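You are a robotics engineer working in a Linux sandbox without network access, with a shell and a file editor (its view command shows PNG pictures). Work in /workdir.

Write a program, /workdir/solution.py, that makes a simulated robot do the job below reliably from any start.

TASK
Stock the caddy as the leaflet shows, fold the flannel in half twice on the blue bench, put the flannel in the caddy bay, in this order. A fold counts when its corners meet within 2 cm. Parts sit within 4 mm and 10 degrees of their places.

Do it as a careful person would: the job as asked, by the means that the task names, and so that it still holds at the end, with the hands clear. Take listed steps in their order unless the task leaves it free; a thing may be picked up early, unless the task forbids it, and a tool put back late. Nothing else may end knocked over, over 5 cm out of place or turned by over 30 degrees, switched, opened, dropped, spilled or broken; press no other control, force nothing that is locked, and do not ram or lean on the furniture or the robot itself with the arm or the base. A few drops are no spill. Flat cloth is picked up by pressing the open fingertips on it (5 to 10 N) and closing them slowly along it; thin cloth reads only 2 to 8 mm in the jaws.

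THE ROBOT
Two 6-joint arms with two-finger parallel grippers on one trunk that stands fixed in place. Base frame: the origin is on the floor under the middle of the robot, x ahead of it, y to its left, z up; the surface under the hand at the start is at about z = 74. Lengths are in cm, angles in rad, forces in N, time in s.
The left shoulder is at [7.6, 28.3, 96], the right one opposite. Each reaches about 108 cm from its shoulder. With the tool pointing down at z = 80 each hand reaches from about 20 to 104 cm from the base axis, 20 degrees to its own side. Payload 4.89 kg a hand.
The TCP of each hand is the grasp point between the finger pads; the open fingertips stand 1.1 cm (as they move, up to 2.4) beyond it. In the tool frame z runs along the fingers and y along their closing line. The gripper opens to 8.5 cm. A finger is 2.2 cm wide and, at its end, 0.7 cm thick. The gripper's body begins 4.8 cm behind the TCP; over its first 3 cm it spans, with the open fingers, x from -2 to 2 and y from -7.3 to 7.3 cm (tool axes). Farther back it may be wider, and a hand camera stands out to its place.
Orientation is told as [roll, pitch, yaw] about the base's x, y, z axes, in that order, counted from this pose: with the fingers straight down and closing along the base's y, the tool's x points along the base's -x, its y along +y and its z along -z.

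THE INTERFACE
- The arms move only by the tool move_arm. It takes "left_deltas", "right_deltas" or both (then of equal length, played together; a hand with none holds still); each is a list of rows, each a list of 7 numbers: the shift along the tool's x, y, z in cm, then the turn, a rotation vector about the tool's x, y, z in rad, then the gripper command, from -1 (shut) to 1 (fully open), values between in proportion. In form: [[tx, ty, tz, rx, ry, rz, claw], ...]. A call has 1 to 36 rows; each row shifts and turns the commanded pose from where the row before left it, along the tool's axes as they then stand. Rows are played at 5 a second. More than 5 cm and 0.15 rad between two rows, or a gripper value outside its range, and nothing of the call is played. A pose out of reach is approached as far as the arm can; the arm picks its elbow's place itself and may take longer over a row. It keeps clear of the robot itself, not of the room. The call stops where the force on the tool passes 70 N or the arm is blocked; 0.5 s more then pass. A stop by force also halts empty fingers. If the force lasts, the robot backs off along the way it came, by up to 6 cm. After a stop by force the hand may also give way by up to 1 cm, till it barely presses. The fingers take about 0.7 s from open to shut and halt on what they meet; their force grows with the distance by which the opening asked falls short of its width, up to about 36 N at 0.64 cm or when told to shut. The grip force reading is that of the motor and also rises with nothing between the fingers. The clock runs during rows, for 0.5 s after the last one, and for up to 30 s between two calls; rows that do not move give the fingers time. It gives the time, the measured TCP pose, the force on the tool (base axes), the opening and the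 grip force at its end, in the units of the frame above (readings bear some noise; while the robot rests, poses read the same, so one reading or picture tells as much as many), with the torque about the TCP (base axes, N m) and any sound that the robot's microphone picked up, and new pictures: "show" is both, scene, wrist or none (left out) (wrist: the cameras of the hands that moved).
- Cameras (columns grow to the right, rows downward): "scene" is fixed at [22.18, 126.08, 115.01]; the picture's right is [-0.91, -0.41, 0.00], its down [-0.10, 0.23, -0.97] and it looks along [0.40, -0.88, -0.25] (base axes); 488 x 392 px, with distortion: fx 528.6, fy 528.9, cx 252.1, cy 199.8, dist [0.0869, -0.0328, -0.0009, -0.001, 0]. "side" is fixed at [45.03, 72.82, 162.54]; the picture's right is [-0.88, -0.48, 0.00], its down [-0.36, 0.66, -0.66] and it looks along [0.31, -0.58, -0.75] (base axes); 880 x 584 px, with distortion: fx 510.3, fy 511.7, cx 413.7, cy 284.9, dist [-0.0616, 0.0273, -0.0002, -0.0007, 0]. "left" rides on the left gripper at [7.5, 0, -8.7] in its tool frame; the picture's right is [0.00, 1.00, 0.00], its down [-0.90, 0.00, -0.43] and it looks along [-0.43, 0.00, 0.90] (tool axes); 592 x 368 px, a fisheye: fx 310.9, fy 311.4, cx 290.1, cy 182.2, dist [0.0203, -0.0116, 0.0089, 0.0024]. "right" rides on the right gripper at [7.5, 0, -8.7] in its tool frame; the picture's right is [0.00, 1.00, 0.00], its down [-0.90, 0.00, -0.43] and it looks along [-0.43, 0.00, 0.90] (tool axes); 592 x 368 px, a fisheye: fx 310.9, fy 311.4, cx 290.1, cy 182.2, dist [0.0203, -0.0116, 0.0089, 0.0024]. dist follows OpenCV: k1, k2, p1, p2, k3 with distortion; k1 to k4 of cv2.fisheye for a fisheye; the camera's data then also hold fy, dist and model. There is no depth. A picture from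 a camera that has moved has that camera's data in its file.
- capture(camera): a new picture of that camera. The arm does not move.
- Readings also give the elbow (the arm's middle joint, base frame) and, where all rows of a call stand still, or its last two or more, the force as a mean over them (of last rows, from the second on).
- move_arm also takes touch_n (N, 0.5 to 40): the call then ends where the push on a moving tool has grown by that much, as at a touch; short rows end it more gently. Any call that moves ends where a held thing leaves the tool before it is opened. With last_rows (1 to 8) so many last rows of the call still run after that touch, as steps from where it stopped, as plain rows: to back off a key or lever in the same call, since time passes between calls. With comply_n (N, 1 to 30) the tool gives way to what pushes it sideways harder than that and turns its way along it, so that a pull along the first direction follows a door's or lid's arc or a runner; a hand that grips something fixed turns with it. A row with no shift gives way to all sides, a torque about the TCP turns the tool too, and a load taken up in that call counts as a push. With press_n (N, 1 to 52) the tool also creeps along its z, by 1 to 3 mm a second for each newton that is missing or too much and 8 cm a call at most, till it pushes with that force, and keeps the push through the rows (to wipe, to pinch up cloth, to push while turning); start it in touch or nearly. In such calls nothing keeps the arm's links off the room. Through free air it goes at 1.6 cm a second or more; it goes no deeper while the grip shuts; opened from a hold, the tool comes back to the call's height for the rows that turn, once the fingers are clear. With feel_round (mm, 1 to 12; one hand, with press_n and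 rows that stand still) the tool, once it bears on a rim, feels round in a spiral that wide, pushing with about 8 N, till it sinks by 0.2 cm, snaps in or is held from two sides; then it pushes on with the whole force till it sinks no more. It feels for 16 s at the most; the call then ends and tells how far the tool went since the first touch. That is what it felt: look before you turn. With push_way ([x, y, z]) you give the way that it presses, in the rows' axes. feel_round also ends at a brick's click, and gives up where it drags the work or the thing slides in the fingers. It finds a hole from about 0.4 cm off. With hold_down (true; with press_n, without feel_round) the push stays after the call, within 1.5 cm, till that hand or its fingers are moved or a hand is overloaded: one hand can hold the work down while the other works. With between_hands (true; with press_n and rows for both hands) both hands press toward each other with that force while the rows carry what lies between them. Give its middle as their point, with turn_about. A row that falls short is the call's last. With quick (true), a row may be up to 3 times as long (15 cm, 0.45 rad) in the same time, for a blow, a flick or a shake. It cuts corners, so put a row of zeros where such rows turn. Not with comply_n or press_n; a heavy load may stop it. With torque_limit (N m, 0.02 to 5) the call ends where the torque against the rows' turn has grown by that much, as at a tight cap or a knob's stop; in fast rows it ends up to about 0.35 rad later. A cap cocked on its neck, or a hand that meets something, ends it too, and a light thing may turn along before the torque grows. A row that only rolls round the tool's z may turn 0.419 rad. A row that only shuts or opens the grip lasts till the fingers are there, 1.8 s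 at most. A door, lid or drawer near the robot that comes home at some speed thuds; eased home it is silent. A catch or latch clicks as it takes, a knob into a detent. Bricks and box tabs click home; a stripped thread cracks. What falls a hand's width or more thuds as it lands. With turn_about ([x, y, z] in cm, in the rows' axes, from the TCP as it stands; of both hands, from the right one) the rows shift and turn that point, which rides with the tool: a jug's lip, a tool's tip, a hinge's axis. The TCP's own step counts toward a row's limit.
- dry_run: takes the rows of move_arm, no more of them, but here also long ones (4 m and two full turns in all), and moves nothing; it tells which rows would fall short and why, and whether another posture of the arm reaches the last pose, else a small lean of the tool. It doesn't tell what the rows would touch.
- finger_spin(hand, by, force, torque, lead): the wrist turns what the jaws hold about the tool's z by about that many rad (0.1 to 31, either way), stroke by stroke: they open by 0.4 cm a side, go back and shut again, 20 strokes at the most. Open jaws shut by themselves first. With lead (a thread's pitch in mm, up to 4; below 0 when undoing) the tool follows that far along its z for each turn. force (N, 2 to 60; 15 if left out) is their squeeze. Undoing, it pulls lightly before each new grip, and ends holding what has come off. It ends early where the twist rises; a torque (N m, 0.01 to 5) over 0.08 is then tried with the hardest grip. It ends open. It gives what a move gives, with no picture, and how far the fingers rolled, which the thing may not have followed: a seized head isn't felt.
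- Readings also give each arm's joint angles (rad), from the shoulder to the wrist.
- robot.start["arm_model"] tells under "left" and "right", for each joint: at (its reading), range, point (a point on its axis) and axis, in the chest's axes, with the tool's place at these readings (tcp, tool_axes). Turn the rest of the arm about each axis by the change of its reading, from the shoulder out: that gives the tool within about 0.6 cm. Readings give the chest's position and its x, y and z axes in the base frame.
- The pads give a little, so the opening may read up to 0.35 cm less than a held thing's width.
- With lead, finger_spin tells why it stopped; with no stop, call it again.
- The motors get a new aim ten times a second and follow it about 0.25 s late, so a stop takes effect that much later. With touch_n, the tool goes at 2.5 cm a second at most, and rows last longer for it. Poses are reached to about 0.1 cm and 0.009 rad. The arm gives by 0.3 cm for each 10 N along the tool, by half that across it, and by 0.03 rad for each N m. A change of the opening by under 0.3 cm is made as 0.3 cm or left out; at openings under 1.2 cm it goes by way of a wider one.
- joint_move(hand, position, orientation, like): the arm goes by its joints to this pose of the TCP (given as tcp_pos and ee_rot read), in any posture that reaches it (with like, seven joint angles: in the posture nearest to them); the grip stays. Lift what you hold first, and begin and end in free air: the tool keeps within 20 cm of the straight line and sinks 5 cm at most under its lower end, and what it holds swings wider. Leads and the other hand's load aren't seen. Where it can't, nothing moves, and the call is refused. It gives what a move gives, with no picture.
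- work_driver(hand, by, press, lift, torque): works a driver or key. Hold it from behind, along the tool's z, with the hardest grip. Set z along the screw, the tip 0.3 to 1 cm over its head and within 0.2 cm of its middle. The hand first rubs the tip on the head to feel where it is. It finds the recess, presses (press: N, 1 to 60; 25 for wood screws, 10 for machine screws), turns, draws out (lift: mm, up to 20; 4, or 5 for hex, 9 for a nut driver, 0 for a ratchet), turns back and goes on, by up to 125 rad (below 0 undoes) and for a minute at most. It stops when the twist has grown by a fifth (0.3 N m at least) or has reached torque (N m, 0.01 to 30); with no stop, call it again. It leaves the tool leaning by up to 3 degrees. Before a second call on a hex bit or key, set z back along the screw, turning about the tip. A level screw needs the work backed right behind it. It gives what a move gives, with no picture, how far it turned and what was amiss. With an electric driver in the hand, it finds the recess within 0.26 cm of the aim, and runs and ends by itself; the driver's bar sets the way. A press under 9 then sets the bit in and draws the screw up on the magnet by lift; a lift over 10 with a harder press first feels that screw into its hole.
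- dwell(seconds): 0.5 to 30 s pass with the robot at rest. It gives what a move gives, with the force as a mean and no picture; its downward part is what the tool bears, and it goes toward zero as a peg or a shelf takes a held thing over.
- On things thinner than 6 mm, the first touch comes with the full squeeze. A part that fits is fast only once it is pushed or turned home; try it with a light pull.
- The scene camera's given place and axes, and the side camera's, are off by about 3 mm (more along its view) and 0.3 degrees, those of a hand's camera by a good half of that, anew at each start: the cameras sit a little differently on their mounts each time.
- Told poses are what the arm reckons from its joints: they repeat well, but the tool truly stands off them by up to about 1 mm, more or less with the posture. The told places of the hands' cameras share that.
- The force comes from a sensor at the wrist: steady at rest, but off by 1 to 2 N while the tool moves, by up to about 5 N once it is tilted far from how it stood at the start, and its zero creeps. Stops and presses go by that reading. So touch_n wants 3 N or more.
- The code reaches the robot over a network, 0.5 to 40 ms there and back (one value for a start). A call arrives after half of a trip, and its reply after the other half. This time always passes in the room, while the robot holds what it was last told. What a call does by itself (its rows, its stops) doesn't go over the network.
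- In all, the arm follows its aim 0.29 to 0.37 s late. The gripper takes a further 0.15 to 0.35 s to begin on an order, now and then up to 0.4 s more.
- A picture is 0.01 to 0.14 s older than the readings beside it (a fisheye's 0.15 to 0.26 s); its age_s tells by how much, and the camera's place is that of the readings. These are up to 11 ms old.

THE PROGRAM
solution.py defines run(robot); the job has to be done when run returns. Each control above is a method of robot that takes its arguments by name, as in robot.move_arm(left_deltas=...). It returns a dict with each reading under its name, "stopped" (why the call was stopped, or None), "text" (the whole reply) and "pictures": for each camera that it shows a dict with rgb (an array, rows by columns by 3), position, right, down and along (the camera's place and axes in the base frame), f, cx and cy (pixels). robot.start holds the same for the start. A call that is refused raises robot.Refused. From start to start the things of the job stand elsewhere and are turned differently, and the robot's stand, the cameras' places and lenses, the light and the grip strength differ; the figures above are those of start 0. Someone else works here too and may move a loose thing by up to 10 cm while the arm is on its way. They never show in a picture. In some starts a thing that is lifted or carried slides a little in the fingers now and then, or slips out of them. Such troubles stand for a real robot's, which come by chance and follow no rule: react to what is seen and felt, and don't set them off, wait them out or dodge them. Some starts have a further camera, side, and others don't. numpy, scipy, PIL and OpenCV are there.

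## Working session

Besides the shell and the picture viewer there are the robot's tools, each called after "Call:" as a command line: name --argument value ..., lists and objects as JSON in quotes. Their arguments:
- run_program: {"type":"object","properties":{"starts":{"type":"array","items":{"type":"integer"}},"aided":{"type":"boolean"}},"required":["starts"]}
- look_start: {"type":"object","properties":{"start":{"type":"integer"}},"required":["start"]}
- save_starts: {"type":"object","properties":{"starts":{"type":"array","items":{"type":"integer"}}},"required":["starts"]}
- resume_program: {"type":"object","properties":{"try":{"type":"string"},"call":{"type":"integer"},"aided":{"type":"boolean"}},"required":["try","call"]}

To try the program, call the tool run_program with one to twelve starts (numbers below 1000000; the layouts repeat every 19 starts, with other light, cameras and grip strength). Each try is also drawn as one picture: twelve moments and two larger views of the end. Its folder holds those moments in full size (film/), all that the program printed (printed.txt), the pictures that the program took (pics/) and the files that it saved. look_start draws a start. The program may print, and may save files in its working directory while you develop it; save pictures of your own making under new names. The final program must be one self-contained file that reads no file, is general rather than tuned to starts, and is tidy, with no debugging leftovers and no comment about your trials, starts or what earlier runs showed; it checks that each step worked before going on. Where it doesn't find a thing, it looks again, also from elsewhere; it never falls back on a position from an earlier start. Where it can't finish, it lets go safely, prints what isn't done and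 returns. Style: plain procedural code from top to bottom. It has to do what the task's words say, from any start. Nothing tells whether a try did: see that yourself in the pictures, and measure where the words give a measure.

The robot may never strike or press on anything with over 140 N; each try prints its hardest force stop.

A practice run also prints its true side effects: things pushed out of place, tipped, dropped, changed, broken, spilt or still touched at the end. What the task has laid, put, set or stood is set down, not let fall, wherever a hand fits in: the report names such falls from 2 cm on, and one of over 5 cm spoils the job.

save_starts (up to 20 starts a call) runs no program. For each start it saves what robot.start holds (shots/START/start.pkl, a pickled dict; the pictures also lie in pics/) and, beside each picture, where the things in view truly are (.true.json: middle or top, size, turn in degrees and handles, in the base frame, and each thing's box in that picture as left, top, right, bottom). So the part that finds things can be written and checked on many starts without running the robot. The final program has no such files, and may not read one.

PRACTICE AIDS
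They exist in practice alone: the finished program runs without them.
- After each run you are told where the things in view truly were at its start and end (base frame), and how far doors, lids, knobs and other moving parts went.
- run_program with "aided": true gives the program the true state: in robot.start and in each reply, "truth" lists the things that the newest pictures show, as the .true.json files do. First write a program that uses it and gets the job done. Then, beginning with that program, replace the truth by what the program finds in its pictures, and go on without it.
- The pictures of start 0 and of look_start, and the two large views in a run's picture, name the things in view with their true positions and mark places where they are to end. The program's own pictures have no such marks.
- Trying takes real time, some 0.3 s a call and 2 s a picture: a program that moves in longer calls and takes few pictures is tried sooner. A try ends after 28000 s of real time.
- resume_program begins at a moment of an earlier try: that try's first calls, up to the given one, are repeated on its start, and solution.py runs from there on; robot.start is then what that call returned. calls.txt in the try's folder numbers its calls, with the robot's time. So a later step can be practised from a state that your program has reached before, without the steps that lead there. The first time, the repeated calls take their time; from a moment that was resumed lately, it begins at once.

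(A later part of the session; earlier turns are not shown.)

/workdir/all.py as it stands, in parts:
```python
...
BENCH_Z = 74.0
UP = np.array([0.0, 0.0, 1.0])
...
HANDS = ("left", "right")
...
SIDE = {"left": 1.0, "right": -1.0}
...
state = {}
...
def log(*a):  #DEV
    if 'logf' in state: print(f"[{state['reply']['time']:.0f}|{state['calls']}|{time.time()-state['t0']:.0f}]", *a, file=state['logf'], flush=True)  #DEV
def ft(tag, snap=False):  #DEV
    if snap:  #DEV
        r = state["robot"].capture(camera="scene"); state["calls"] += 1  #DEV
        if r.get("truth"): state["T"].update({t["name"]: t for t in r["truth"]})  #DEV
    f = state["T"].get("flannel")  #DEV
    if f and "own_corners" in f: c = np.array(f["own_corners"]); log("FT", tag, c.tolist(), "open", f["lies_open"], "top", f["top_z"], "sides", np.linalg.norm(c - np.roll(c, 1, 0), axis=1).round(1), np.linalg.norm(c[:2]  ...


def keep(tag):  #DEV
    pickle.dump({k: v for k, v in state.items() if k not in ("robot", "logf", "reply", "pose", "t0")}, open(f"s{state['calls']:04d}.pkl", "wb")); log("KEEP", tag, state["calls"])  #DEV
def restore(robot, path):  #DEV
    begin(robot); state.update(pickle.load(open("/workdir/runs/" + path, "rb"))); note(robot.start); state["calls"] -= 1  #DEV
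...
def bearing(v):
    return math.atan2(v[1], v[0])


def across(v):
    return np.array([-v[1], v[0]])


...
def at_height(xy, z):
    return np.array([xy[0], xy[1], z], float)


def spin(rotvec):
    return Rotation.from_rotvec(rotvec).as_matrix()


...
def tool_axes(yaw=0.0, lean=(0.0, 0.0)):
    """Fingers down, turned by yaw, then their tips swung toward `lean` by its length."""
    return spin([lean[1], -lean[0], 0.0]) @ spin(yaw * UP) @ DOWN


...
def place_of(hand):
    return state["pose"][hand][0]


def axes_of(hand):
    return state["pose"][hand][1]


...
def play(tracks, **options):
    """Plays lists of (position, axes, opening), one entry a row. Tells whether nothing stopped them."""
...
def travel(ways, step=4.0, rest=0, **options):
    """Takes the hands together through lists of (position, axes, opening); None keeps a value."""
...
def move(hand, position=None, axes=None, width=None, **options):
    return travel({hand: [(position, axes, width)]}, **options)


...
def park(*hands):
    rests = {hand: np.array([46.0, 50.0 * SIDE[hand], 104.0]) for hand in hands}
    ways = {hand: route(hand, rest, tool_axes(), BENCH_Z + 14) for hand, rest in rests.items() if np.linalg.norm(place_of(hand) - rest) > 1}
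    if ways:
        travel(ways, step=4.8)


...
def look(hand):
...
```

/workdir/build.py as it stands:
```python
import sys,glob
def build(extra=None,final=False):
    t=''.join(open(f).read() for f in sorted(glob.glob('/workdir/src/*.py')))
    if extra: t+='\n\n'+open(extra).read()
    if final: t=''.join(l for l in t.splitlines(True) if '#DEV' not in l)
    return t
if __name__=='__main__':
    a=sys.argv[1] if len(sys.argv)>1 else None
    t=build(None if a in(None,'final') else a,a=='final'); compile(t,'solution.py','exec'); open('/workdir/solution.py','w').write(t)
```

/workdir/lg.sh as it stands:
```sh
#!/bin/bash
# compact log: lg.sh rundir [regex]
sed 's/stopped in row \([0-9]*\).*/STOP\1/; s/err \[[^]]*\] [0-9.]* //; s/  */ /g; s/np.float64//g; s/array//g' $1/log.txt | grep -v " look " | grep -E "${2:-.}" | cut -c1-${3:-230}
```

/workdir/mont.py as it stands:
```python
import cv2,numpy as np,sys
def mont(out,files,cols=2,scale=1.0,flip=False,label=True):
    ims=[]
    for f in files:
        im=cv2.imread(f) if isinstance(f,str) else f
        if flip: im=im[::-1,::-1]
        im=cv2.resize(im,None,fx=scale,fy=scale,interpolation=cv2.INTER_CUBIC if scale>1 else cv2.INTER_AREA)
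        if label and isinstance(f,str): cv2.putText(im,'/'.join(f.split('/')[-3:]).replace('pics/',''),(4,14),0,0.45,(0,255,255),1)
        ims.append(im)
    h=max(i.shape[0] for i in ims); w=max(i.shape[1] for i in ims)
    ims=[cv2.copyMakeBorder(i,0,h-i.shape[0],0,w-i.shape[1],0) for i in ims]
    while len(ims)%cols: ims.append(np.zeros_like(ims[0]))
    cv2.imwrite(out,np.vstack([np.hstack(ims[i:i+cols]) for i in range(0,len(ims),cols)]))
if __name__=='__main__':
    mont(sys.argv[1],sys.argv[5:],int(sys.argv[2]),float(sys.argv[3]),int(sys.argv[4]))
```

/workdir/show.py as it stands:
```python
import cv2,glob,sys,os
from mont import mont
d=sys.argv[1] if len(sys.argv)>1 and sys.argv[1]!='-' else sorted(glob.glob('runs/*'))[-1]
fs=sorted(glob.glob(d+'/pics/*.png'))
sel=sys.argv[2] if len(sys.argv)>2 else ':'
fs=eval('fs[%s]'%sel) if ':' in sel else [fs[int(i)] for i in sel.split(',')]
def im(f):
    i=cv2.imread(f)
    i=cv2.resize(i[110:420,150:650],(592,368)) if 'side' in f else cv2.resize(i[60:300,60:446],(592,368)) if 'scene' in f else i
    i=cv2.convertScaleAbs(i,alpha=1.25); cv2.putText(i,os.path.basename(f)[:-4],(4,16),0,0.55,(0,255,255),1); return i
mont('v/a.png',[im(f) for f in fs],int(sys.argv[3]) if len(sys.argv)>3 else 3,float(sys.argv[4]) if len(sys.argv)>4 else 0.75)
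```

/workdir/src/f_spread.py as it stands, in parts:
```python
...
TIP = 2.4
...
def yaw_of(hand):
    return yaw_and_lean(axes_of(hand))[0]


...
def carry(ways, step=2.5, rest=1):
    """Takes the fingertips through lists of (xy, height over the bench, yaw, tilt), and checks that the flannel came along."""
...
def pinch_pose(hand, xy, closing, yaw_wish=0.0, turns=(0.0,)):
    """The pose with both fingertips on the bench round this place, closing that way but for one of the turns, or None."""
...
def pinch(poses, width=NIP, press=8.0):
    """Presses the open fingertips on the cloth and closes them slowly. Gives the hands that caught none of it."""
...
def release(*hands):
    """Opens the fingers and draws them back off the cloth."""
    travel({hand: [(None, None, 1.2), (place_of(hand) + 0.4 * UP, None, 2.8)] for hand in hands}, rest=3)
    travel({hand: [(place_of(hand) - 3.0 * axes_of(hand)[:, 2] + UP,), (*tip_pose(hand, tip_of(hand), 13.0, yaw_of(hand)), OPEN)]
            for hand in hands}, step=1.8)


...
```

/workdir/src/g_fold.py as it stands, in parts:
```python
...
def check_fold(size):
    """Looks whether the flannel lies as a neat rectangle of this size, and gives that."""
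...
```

```bash
cd /workdir && ls runs/017_start0/pics | grep png | tr '\n' ' '; python3 show.py runs/017_start0 0:6 3 0.7
```

```text
359_right.png 367_scene.png 369_scene.png 373_left.png 374_right.png 382_scene.png 384_scene.png 388_left.png 389_right.png 396_scene.png 399_scene.png 401_scene.png 402_right.png 
```

View /workdir/v/a.png

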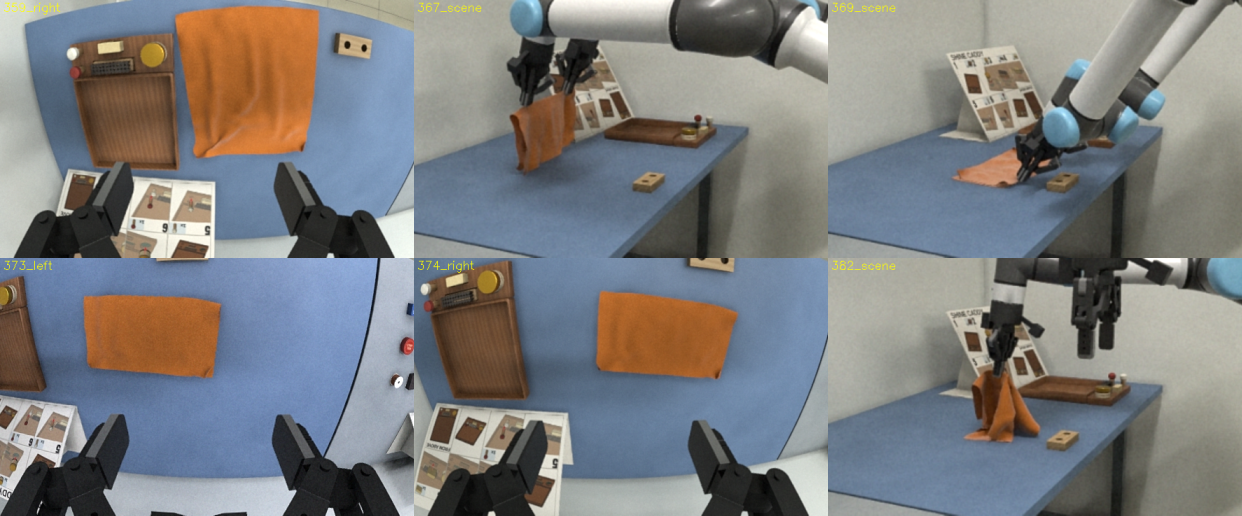

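```bash
cd /workdir && cat > dev/e18.py <<'E'
def run(robot):
    restore(robot, "017_start0/s0324.pkl"); state["lenient"] = True
    middle, along, sizes = state["box"]; R = "right"
    park("left")
    try:
        edge = middle + along * sizes[1] / 2
        spot = edge - 1.5 * along
        position, axes = pinch_pose(R, spot, along)
        axes = spin(0.05 * at_height(across(along), 0.0) * np.sign(np.cross(at_height(across(along), 0.0), at_height(along, 0))[2]) * -1) @ axes
        log("tips", [(at_height(spot, BENCH_Z) + s * 2.2 * axes[:, 1]) for s in (-1, 1)])
        pinch({R: (at_height(spot, BENCH_Z) - TIP * axes[:, 2], axes)}, 4.4, 6.0); look(R); ft("pinched", True)
        yaw = yaw_of(R); s = 3.6
        a = sizes[1] / 2 - s
        def P(run, h, lean): return (middle + run * along, h, yaw, lean * along)
        carry({R: [P(a + 0.5, 2.5, 0), P(a - 3, 5.5, 0)]}, step=1.2); look(R); ft("up", True)
        carry({R: [P(a / 3, 8.5, 0.1), P(-a / 4, 9.0, 0.3)]}, step=1.5); look(R); ft("mid", True)
        carry({R: [P(-a * 0.7, 6.0, 0.6), P(-a, 2.0, 0.75)]}, step=1.2); look(R); ft("down", True)
        release(R)
        state["flannel"] = middle - 7 * along
        state["box"] = check_fold((sizes[0], sizes[1] / 2)); keep("fold2"); ft("end", True)
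    except Trouble as t:
        log("END", t); ft("trouble", True); look(R)
E
python3 build.py dev/e18.py
```

```text
(no output)
```

Call:
resume_program --try "017_start0" --call 324 --aided true

```text
start 0: the program ran to its end; ended at 552 s after 14 calls; force stops 0; side effects: flannel is still touched; picture: runs/020_start0/film.png
truly, at the start (base frame, cm): cream jar middle [77.6, 42.9, 76.3], turned -107.0 degrees; welt brush middle [89.7, 31.7, 75.9], turned -58.0 degrees; suede eraser middle [73.2, 13.4, 75.7], turned 69.0 degrees; white dauber middle [62.6, 19.9, 76.9], turned -127.0 degrees; red dauber middle [77.7, 27.4, 76.9], turned 180.0 degrees; flannel middle [91.1, 15.1, 75.8], its own corners [[97.4, 22.6, 74.4], [95.0, 13.3, 74.1], [95.9, 4.3, 76.1], [80.1, 21.1, 74.1]], 28% lying open; blue bench top [94.7, -9.7, 74.0], turned -90.0 degrees; caddy bay top [86.2, -43.2, 74.5], turned -90.0 degrees; dauber block middle [67.2, 7.3, 75.0], turned -90.0 degrees; shine caddy middle [82.4, -43.2, 75.5], turned -90.0 degrees
truly, at the end (base frame, cm): cream jar middle [70.9, -35.3, 76.8], turned -137.0 degrees; welt brush middle [72.9, -44.5, 76.4], turned -90.0 degrees; suede eraser middle [68.9, -44.3, 76.2], turned 90.0 degrees; white dauber middle [69.0, -51.7, 77.3], turned -142.0 degrees; red dauber middle [72.9, -51.7, 77.3], turned 156.0 degrees; flannel middle [84.7, -4.0, 76.6], its own corners [[90.9, -1.4, 83.1], [91.4, -14.4, 75.0], [90.8, -13.3, 76.2], [87.7, -5.3, 81.5]], 29% lying open; blue bench top [94.7, -9.7, 74.0], turned -90.0 degrees; caddy bay top [86.2, -43.2, 74.5], turned -90.0 degrees; dauber block middle [67.2, 7.3, 75.0], turned -90.0 degrees; shine caddy middle [82.4, -43.2, 75.5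], turned -90.0 degrees; laces middle [72.2, 66.5, 74.9], turned -85.0 degrees
```

```bash
cd /workdir && ./lg.sh runs/020_start0 "." 200; python3 show.py - 1: 3 0.7
```

```text
[538|325|6] mv left [ 46.08 49.95 104.12] ypl [-0.01 0. -0. ] F [-0.4, -0.9, -0.5] M [-11. -5.9 -2. ] w 8.51 0.1 
[538|325|6] tips [([85.25, 10.09, 74.11]), ([85.59, 14.47, 73.89])]
[541|326|11] mv right [84.79 12.33 79.28] ypl [-0.07 0.25 -0.07] F [0.1, -0.8, -0.3] M [-7.4 1.4 -1.3] w 4.45 0.2 
[544|327|17] mv right [84.9 12.44 76.51] ypl [-0.07 0.25 -0.07] F [-0.1, -0.7, 0.2] M [-5.3 1.3 -0.8] w 4.45 0.0 STOP11
[548|328|43] mv right [84.96 12.48 76.75] ypl [-0.07 0.25 -0.07] F [-0.3, -1.0, 6.0] M [-3. 2.2 -0.4] w 0.31 21.6 {'press_n': 6.0} 
[548|328|43] PINCH right [85.55 12.32] 4.4 h 0.19 w 0.31 21.6 ypl [-0.07 0.25 -0.07]
[548|330|45] FT pinched [[92.1, 14.7, 75.2], [91.4, -14.4, 75.0], [90.8, -13.3, 76.2], [91.1, 12.6, 77.8]] open 0.47 top 77.8 sides [ 3.5 29.1 1.7 26. ] [28. 27.1]
[550|331|58] mv right [84.83 7.03 81.42] ypl [-0.07 0.08 0.06] F [-0.2, -0.4, -0.1] M [-1.2 -0.8 -2. ] w 0.28 35.8 
[550|333|60] FT up [[90.2, 10.8, 78.9], [91.4, -14.4, 75.0], [90.8, -13.3, 76.2], [89.4, 5.4, 79.3]] open 0.42 top 80.8 sides [ 5.5 25.5 1.7 19. ] [24.3 20.4]
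[552|334|73] mv right [84.08 -4. 85.26] ypl [-0.07 0.02 0.3 ] F [0.4, -0.3, 0.0] M [3.5 6.8 1. ] w 0.28 35.3 
[552|336|75] FT mid [[90.9, -1.5, 83.1], [91.4, -14.4, 75.0], [90.8, -13.3, 76.2], [87.7, -5.3, 81.5]] open 0.29 top 85.0 sides [ 5.2 15.2 1.7 10.1] [13.7 11.8]
[552|336|75] END the flannel is out of reach
[552|337|76] FT trouble [[90.9, -1.4, 83.1], [91.4, -14.4, 75.0], [90.8, -13.3, 76.2], [87.7, -5.3, 81.5]] open 0.29 top 85.0 sides [ 5.3 15.3 1.7 10.1] [13.8 11.8]
```

View /workdir/v/a.png

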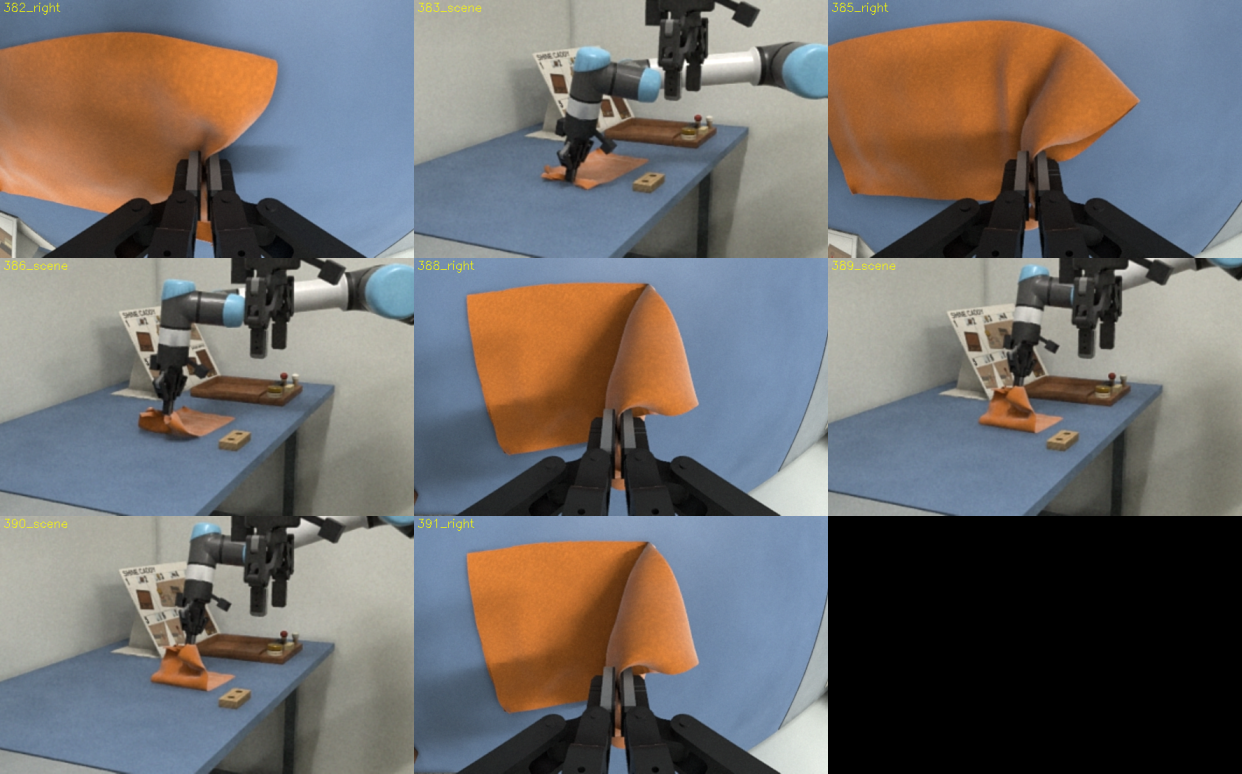

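```bash
cd /workdir
cat > dev/e19.py <<'E'
def tp(xy, h, yaw, lean=(0, 0)):
    axes = tool_axes(yaw, np.array(lean, float))
    return at_height(xy, BENCH_Z + h) - TIP * axes[:, 2], axes

def run(robot):
    restore(robot, "017_start0/s0324.pkl"); state["lenient"] = True
    middle, along, sizes = state["box"]; R, L = "right", "left"
    way = -across(along); yaw = bearing(way)
    try:
        move(L, np.array([70.0, 25.0, 100.0]), tool_axes())
        near, far = middle - way * (sizes[0] / 2 - 2.3), middle + way * (sizes[0] / 2 - 2.0)
        lean = {R: 0.58 * way, L: 0.15 * way}
        pinch({R: tp(near + 0.5 * way, 0, yaw, lean[R])}, 5.0, 6.0); look(R); ft("pinched", True)
        travel({R: [tp(near + 0.5 * way, 4.0, yaw, lean[R])]}, step=1.0, rest=1); look(R); ft("lift", True)
        travel({L: [(*tp(far + 18 * along, 9.0, yaw, lean[L]), 6.0)]})
        p, a = tp(far, 9.0, yaw, lean[L])
        log(robot.dry_run(left_deltas=[[*(axes_of(L).T @ (p - place_of(L))).tolist(), 0, 0, 0, 0.4]])["text"]); state["calls"] += 1
        travel({L: [(p, a)]}, step=1.5, rest=1); look(L); ft("hover", True)
        pose = tp(far, 0, yaw, lean[L])
        move(L, pose[0] + 2.5 * UP, pose[1], step=1.5)
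        move(L, pose[0] - 0.6 * UP, pose[1], step=0.3, touch_n=3.0)
        play({L: [(*state["pose"][L], w) for w in [6.0, 6.0, *np.arange(6.0, 0.8, -0.35), 0, 0]]}, press_n=4.0)
        look(L); ft("pinched 2", True); keep("both")
        spot = {R: near + 0.5 * way, L: far}
        def W(run, h): return {hd: [tp(spot[hd] + run * along, h, yaw, lean[hd])] for hd in HANDS}
        travel(W(0, 6), step=1.5); look(L); ft("6", True)
        travel(W(0, 16), step=1.5, rest=2); ft("16", True)
        travel(W(-10, 15.5), step=2.0, rest=2); ft("hang", True)
        travel({hd: W(1, 7.5)[hd] + W(7, 2.5)[hd] + W(10, 1.6)[hd] for hd in HANDS}, step=1.4, rest=1); ft("laid", True)
        travel({hd: [(None, None, 1.2), (place_of(hd) + 0.4 * UP, None, 2.8)] for hd in HANDS}, rest=3)
        travel({hd: [(place_of(hd) + 8 * UP,), (place_of(hd) + 12 * UP + 12 * at_height(SIDE[hd] * along, 0),)] for hd in HANDS}, step=1.8)
        state["flannel"] = middle + 3 * along
        state["box"] = check_fold((sizes[0], sizes[1] / 2)); keep("fold2"); ft("end", True)
    except Trouble as t:
        log("END", t); ft("trouble", True); look(R)
E
python3 build.py dev/e19.py
```

```text
(no output)
```

Call:
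resume_program --try "017_start0" --call 324 --aided true

```text
start 0: the program ran to its end; ended at 590 s after 34 calls; force stops 0; side effects: none; picture: runs/021_start0/film.png
truly, at the start (base frame, cm): cream jar middle [77.6, 42.9, 76.3], turned -107.0 degrees; welt brush middle [89.7, 31.7, 75.9], turned -58.0 degrees; suede eraser middle [73.2, 13.4, 75.7], turned 69.0 degrees; white dauber middle [62.6, 19.9, 76.9], turned -127.0 degrees; red dauber middle [77.7, 27.4, 76.9], turned 180.0 degrees; flannel middle [91.1, 15.1, 75.8], its own corners [[97.4, 22.6, 74.4], [95.0, 13.3, 74.1], [95.9, 4.3, 76.1], [80.1, 21.1, 74.1]], 28% lying open; blue bench top [94.7, -9.7, 74.0], turned -90.0 degrees; caddy bay top [86.2, -43.2, 74.5], turned -90.0 degrees; dauber block middle [67.2, 7.3, 75.0], turned -90.0 degrees; shine caddy middle [82.4, -43.2, 75.5], turned -90.0 degrees
truly, at the end (base frame, cm): cream jar middle [70.9, -35.3, 76.8], turned -137.0 degrees; welt brush middle [72.9, -44.5, 76.4], turned -90.0 degrees; suede eraser middle [68.9, -44.3, 76.2], turned 90.0 degrees; white dauber middle [69.0, -51.7, 77.3], turned -142.0 degrees; red dauber middle [72.9, -51.7, 77.3], turned 156.0 degrees; flannel middle [83.8, 6.4, 75.2], its own corners [[89.9, -2.2, 74.1], [88.7, -1.8, 75.3], [88.8, -1.3, 76.2], [88.0, 5.2, 74.2]], 21% lying open; blue bench top [94.7, -9.7, 74.0], turned -90.0 degrees; caddy bay top [86.2, -43.2, 74.5], turned -90.0 degrees; dauber block middle [67.2, 7.3, 75.0], turned -90.0 degrees
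```

```bash
cd /workdir && ./lg.sh runs/021_start0 "." 170 | sed 's/ M \[[^]]*\]//'; python3 show.py - 1: 4 0.55
```

```text
[536|325|4] mv left [ 70.01 25.01 100.04] ypl [0. 0. 0.] F [-0.1, -0.8, 0.2] w 8.51 0.1 
[539|326|8] mv right [77.75 -0.1 79.04] ypl [-0.08 0.58 -0.04] F [0.1, -2.0, -1.4] w 5.04 0.2 
[542|327|15] mv right [77.87 -0.07 76.54] ypl [-0.08 0.58 -0.05] F [-0.1, -2.2, -0.7] w 5.04 0.0 STOP12
[551|328|48] mv right [78.07 -0.1 76.79] ypl [-0.08 0.58 -0.05] F [1.3, -1.7, 8.4] w 0.81 5.2 {'press_n': 6.0} 
[551|328|48] PINCH right [79.39 -0.21] 5.0 h 0.53 w 0.81 5.2 ypl [-0.08 0.58 -0.05]
[551|330|50] FT pinched [[92.4, 13.5, 74.1], [89.2, -15.1, 75.0], [88.6, -14.3, 76.2], [91.0, 11.8, 76.5]] open 0.45 top 76.5 sides [ 3.3 28.8 1.6 26.2] [28.1 27. ]
[553|331|57] mv right [77.74 -0.03 79.42] ypl [-0.07 0.57 -0.04] F [0.0, -1.7, -2.3] w 0.31 31.4 
[553|333|59] FT lift [[91.3, 13.6, 74.1], [88.2, -14.7, 75.0], [87.7, -14.0, 76.2], [90.1, 11.8, 76.4]] open 0.44 top 78.7 sides [ 3.2 28.5 1.5 25.9] [27.9 26.6]
[556|334|71] mv left [91.61 17.08 85.49] ypl [-0.08 0.15 -0.01] F [-0.1, -0.3, -0.3] w 5.99 0.0 
[556|334|71] every row is in reach
[560|336|88] mv left [90.28 -1.11 85.28] ypl [-0.07 0.15 -0.01] F [0.2, -0.2, -0.1] w 5.99 0.1 
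[560|338|90] FT hover [[91.2, 13.6, 74.1], [88.2, -14.7, 75.0], [87.6, -13.9, 76.2], [90.0, 11.8, 76.4]] open 0.44 top 78.7 sides [ 3.2 28.5 1.6 25.8] [27.8 26.6]
[561|339|98] mv left [90.25 -1.07 78.92] ypl [-0.08 0.15 -0.02] F [-0.3, -0.2, 0.0] w 5.99 0.0 
[564|340|115] mv left [90.13 -0.99 76.3 ] ypl [-0.08 0.15 -0.01] F [0.0, -0.8, 1.1] w 5.99 0.3 STOP11
[574|341|167] mv left [90.13 -1. 76.79] ypl [-0.08 0.15 -0.01] F [0.0, -1.1, 3.9] w 0.45 10.0 {'press_n': 4.0} 
[574|343|169] FT pinched 2 [[92.2, 11.7, 74.1], [90.0, -12.5, 75.0], [89.5, -11.4, 76.5], [90.9, 9.4, 76.5]] open 0.4 top 78.7 sides [ 3.6 24.3 1.9 20.8] [23.4 22. ]
[574|343|169] KEEP both 343
[576|344|179] mv left [90.22 -0.96 82.14] ypl [-0.08 0.14 -0.01] F [-0.1, -0.7, -0.9] w 0.45 9.5 
[576|344|179] mv right [77.82 -0.06 82.04] ypl [-0.07 0.57 -0.04] F [0.4, -1.7, -2.2] w 0.31 31.0 
[576|346|181] FT 6 [[92.6, 10.1, 74.1], [90.8, -10.6, 75.0], [90.3, -10.0, 75.9], [91.8, 8.1, 76.3]] open 0.35 top 82.3 sides [ 3.1 20.8 1.2 18.2] [20.3 18.8]
[578|347|190] mv left [90.03 -0.94 90.15] ypl [-0.08 0.15 -0.02] F [0.3, -0.6, -0.7] w 0.45 9.3 
[578|347|190] mv right [77.74 -0.1 90.58] ypl [-0.08 0.58 -0.04] F [0.2, -2.0, -2.2] w 0.31 31.2 
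[578|347|190] TEXT time: 577.7 left_tcp_pos: [90.03, -0.94, 90.15] left_ee_rot: [-0.003, -0.155, -0.078] left_contact_force: [0.3, -0.6, -0.7] left_moment: [0.09, 0.02, -
[578|348|191] FT 16 [[91.6, 0.4, 74.2], [90.5, -1.2, 75.9], [89.8, -3.3, 77.3], [90.4, 2.6, 77.7]] open 0.08 top 90.3 sides [4.3 2.6 2.6 5.9] [5.2 4.2]
[579|349|198] mv left [89.73 -1.71 90.23] ypl [-0.08 0.16 -0.02] F [0.3, -0.6, -0.2] w 0.45 10.0 
[579|349|198] mv right [77.59 -1.78 90.74] ypl [-0.08 0.58 -0.05] F [0.2, -1.6, -1.8] w 0.31 31.7 
[579|349|198] TEXT time: 578.7 left_tcp_pos: [89.73, -1.71, 90.23] left_ee_rot: [-0.003, -0.16, -0.079] left_contact_force: [0.3, -0.6, -0.2] left_moment: [0.08, 0.04, 0.
[579|350|199] FT hang [[91.3, -1.2, 74.3], [90.2, -2.6, 76.0], [89.5, -4.7, 77.6], [90.3, 1.2, 77.6]] open 0.09 top 90.4 sides [4.2 2.5 2.7 6. ] [5.1 4.1]
[582|351|225] mv left [91.03 8.97 78.01] ypl [-0.07 0.15 -0.01] F [-0.4, -0.9, 0.0] w 0.45 9.8 
[582|351|225] mv right [78.57 10.04 77.7 ] ypl [-0.08 0.59 -0.05] F [0.5, -3.5, 1.5] w 0.31 31.5 
[582|352|225] FT laid [[89.9, -2.2, 74.1], [88.8, -1.8, 75.3], [89.1, -1.3, 76.2], [88.0, 5.2, 74.1]] open 0.19 top 78.2 sides [7.6 1.7 1.1 6.9] [2.4 7.1]
[584|353|237] mv left [91.01 8.95 78.41] ypl [-0.07 0.15 -0.01] F [-0.5, -0.1, -0.5] w 2.83 0.1 
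[584|353|237] mv right [78.57 10.01 77.95] ypl [-0.08 0.58 -0.05] F [-0.2, -2.0, -1.7] w 2.8 0.1 
[588|354|244] mv left [91.98 20.95 90.4 ] ypl [-0.07 0.15 -0.01] F [0.2, -0.3, -0.4] w 2.83 0.1 
[588|354|244] mv right [77.59 -1.98 89.95] ypl [-0.08 0.58 -0.05] F [-0.1, -1.4, -2.0] w 2.8 0.0 
[590|355|245] mv left [ 82.14 13.45 109.22] ypl [0. 0. 0.] F [0.4, -0.8, -0.1] w 8.51 0.1 
[590|355|245] mv right [ 80.36 -9.22 109.03] ypl [0. 0.05 0.02] F [0.5, -0.2, 0.0] w 8.51 0.0 
[590|357|249] FT overview [[89.9, -2.2, 74.1], [88.7, -1.8, 75.3], [88.8, -1.3, 76.2], [88.0, 5.2, 74.2]] open 0.21 top 78.1 sides [7.6 1.7 1. 6.8] [2.5 7.1]
[590|357|249] BOX [83.69 6.09] [0.31 0.95] [16.32 11.93] [0.76 1.87 0.31 0.23]
[590|357|249] KEEP fold2 357
[590|358|250] FT end [[89.9, -2.2, 74.1], [88.7, -1.8, 75.3], [88.8, -1.3, 76.2], [88.0, 5.2, 74.2]] open 0.21 top 78.1 sides [7.6 1.7 1. 6.8] [2.5 7.1]
```

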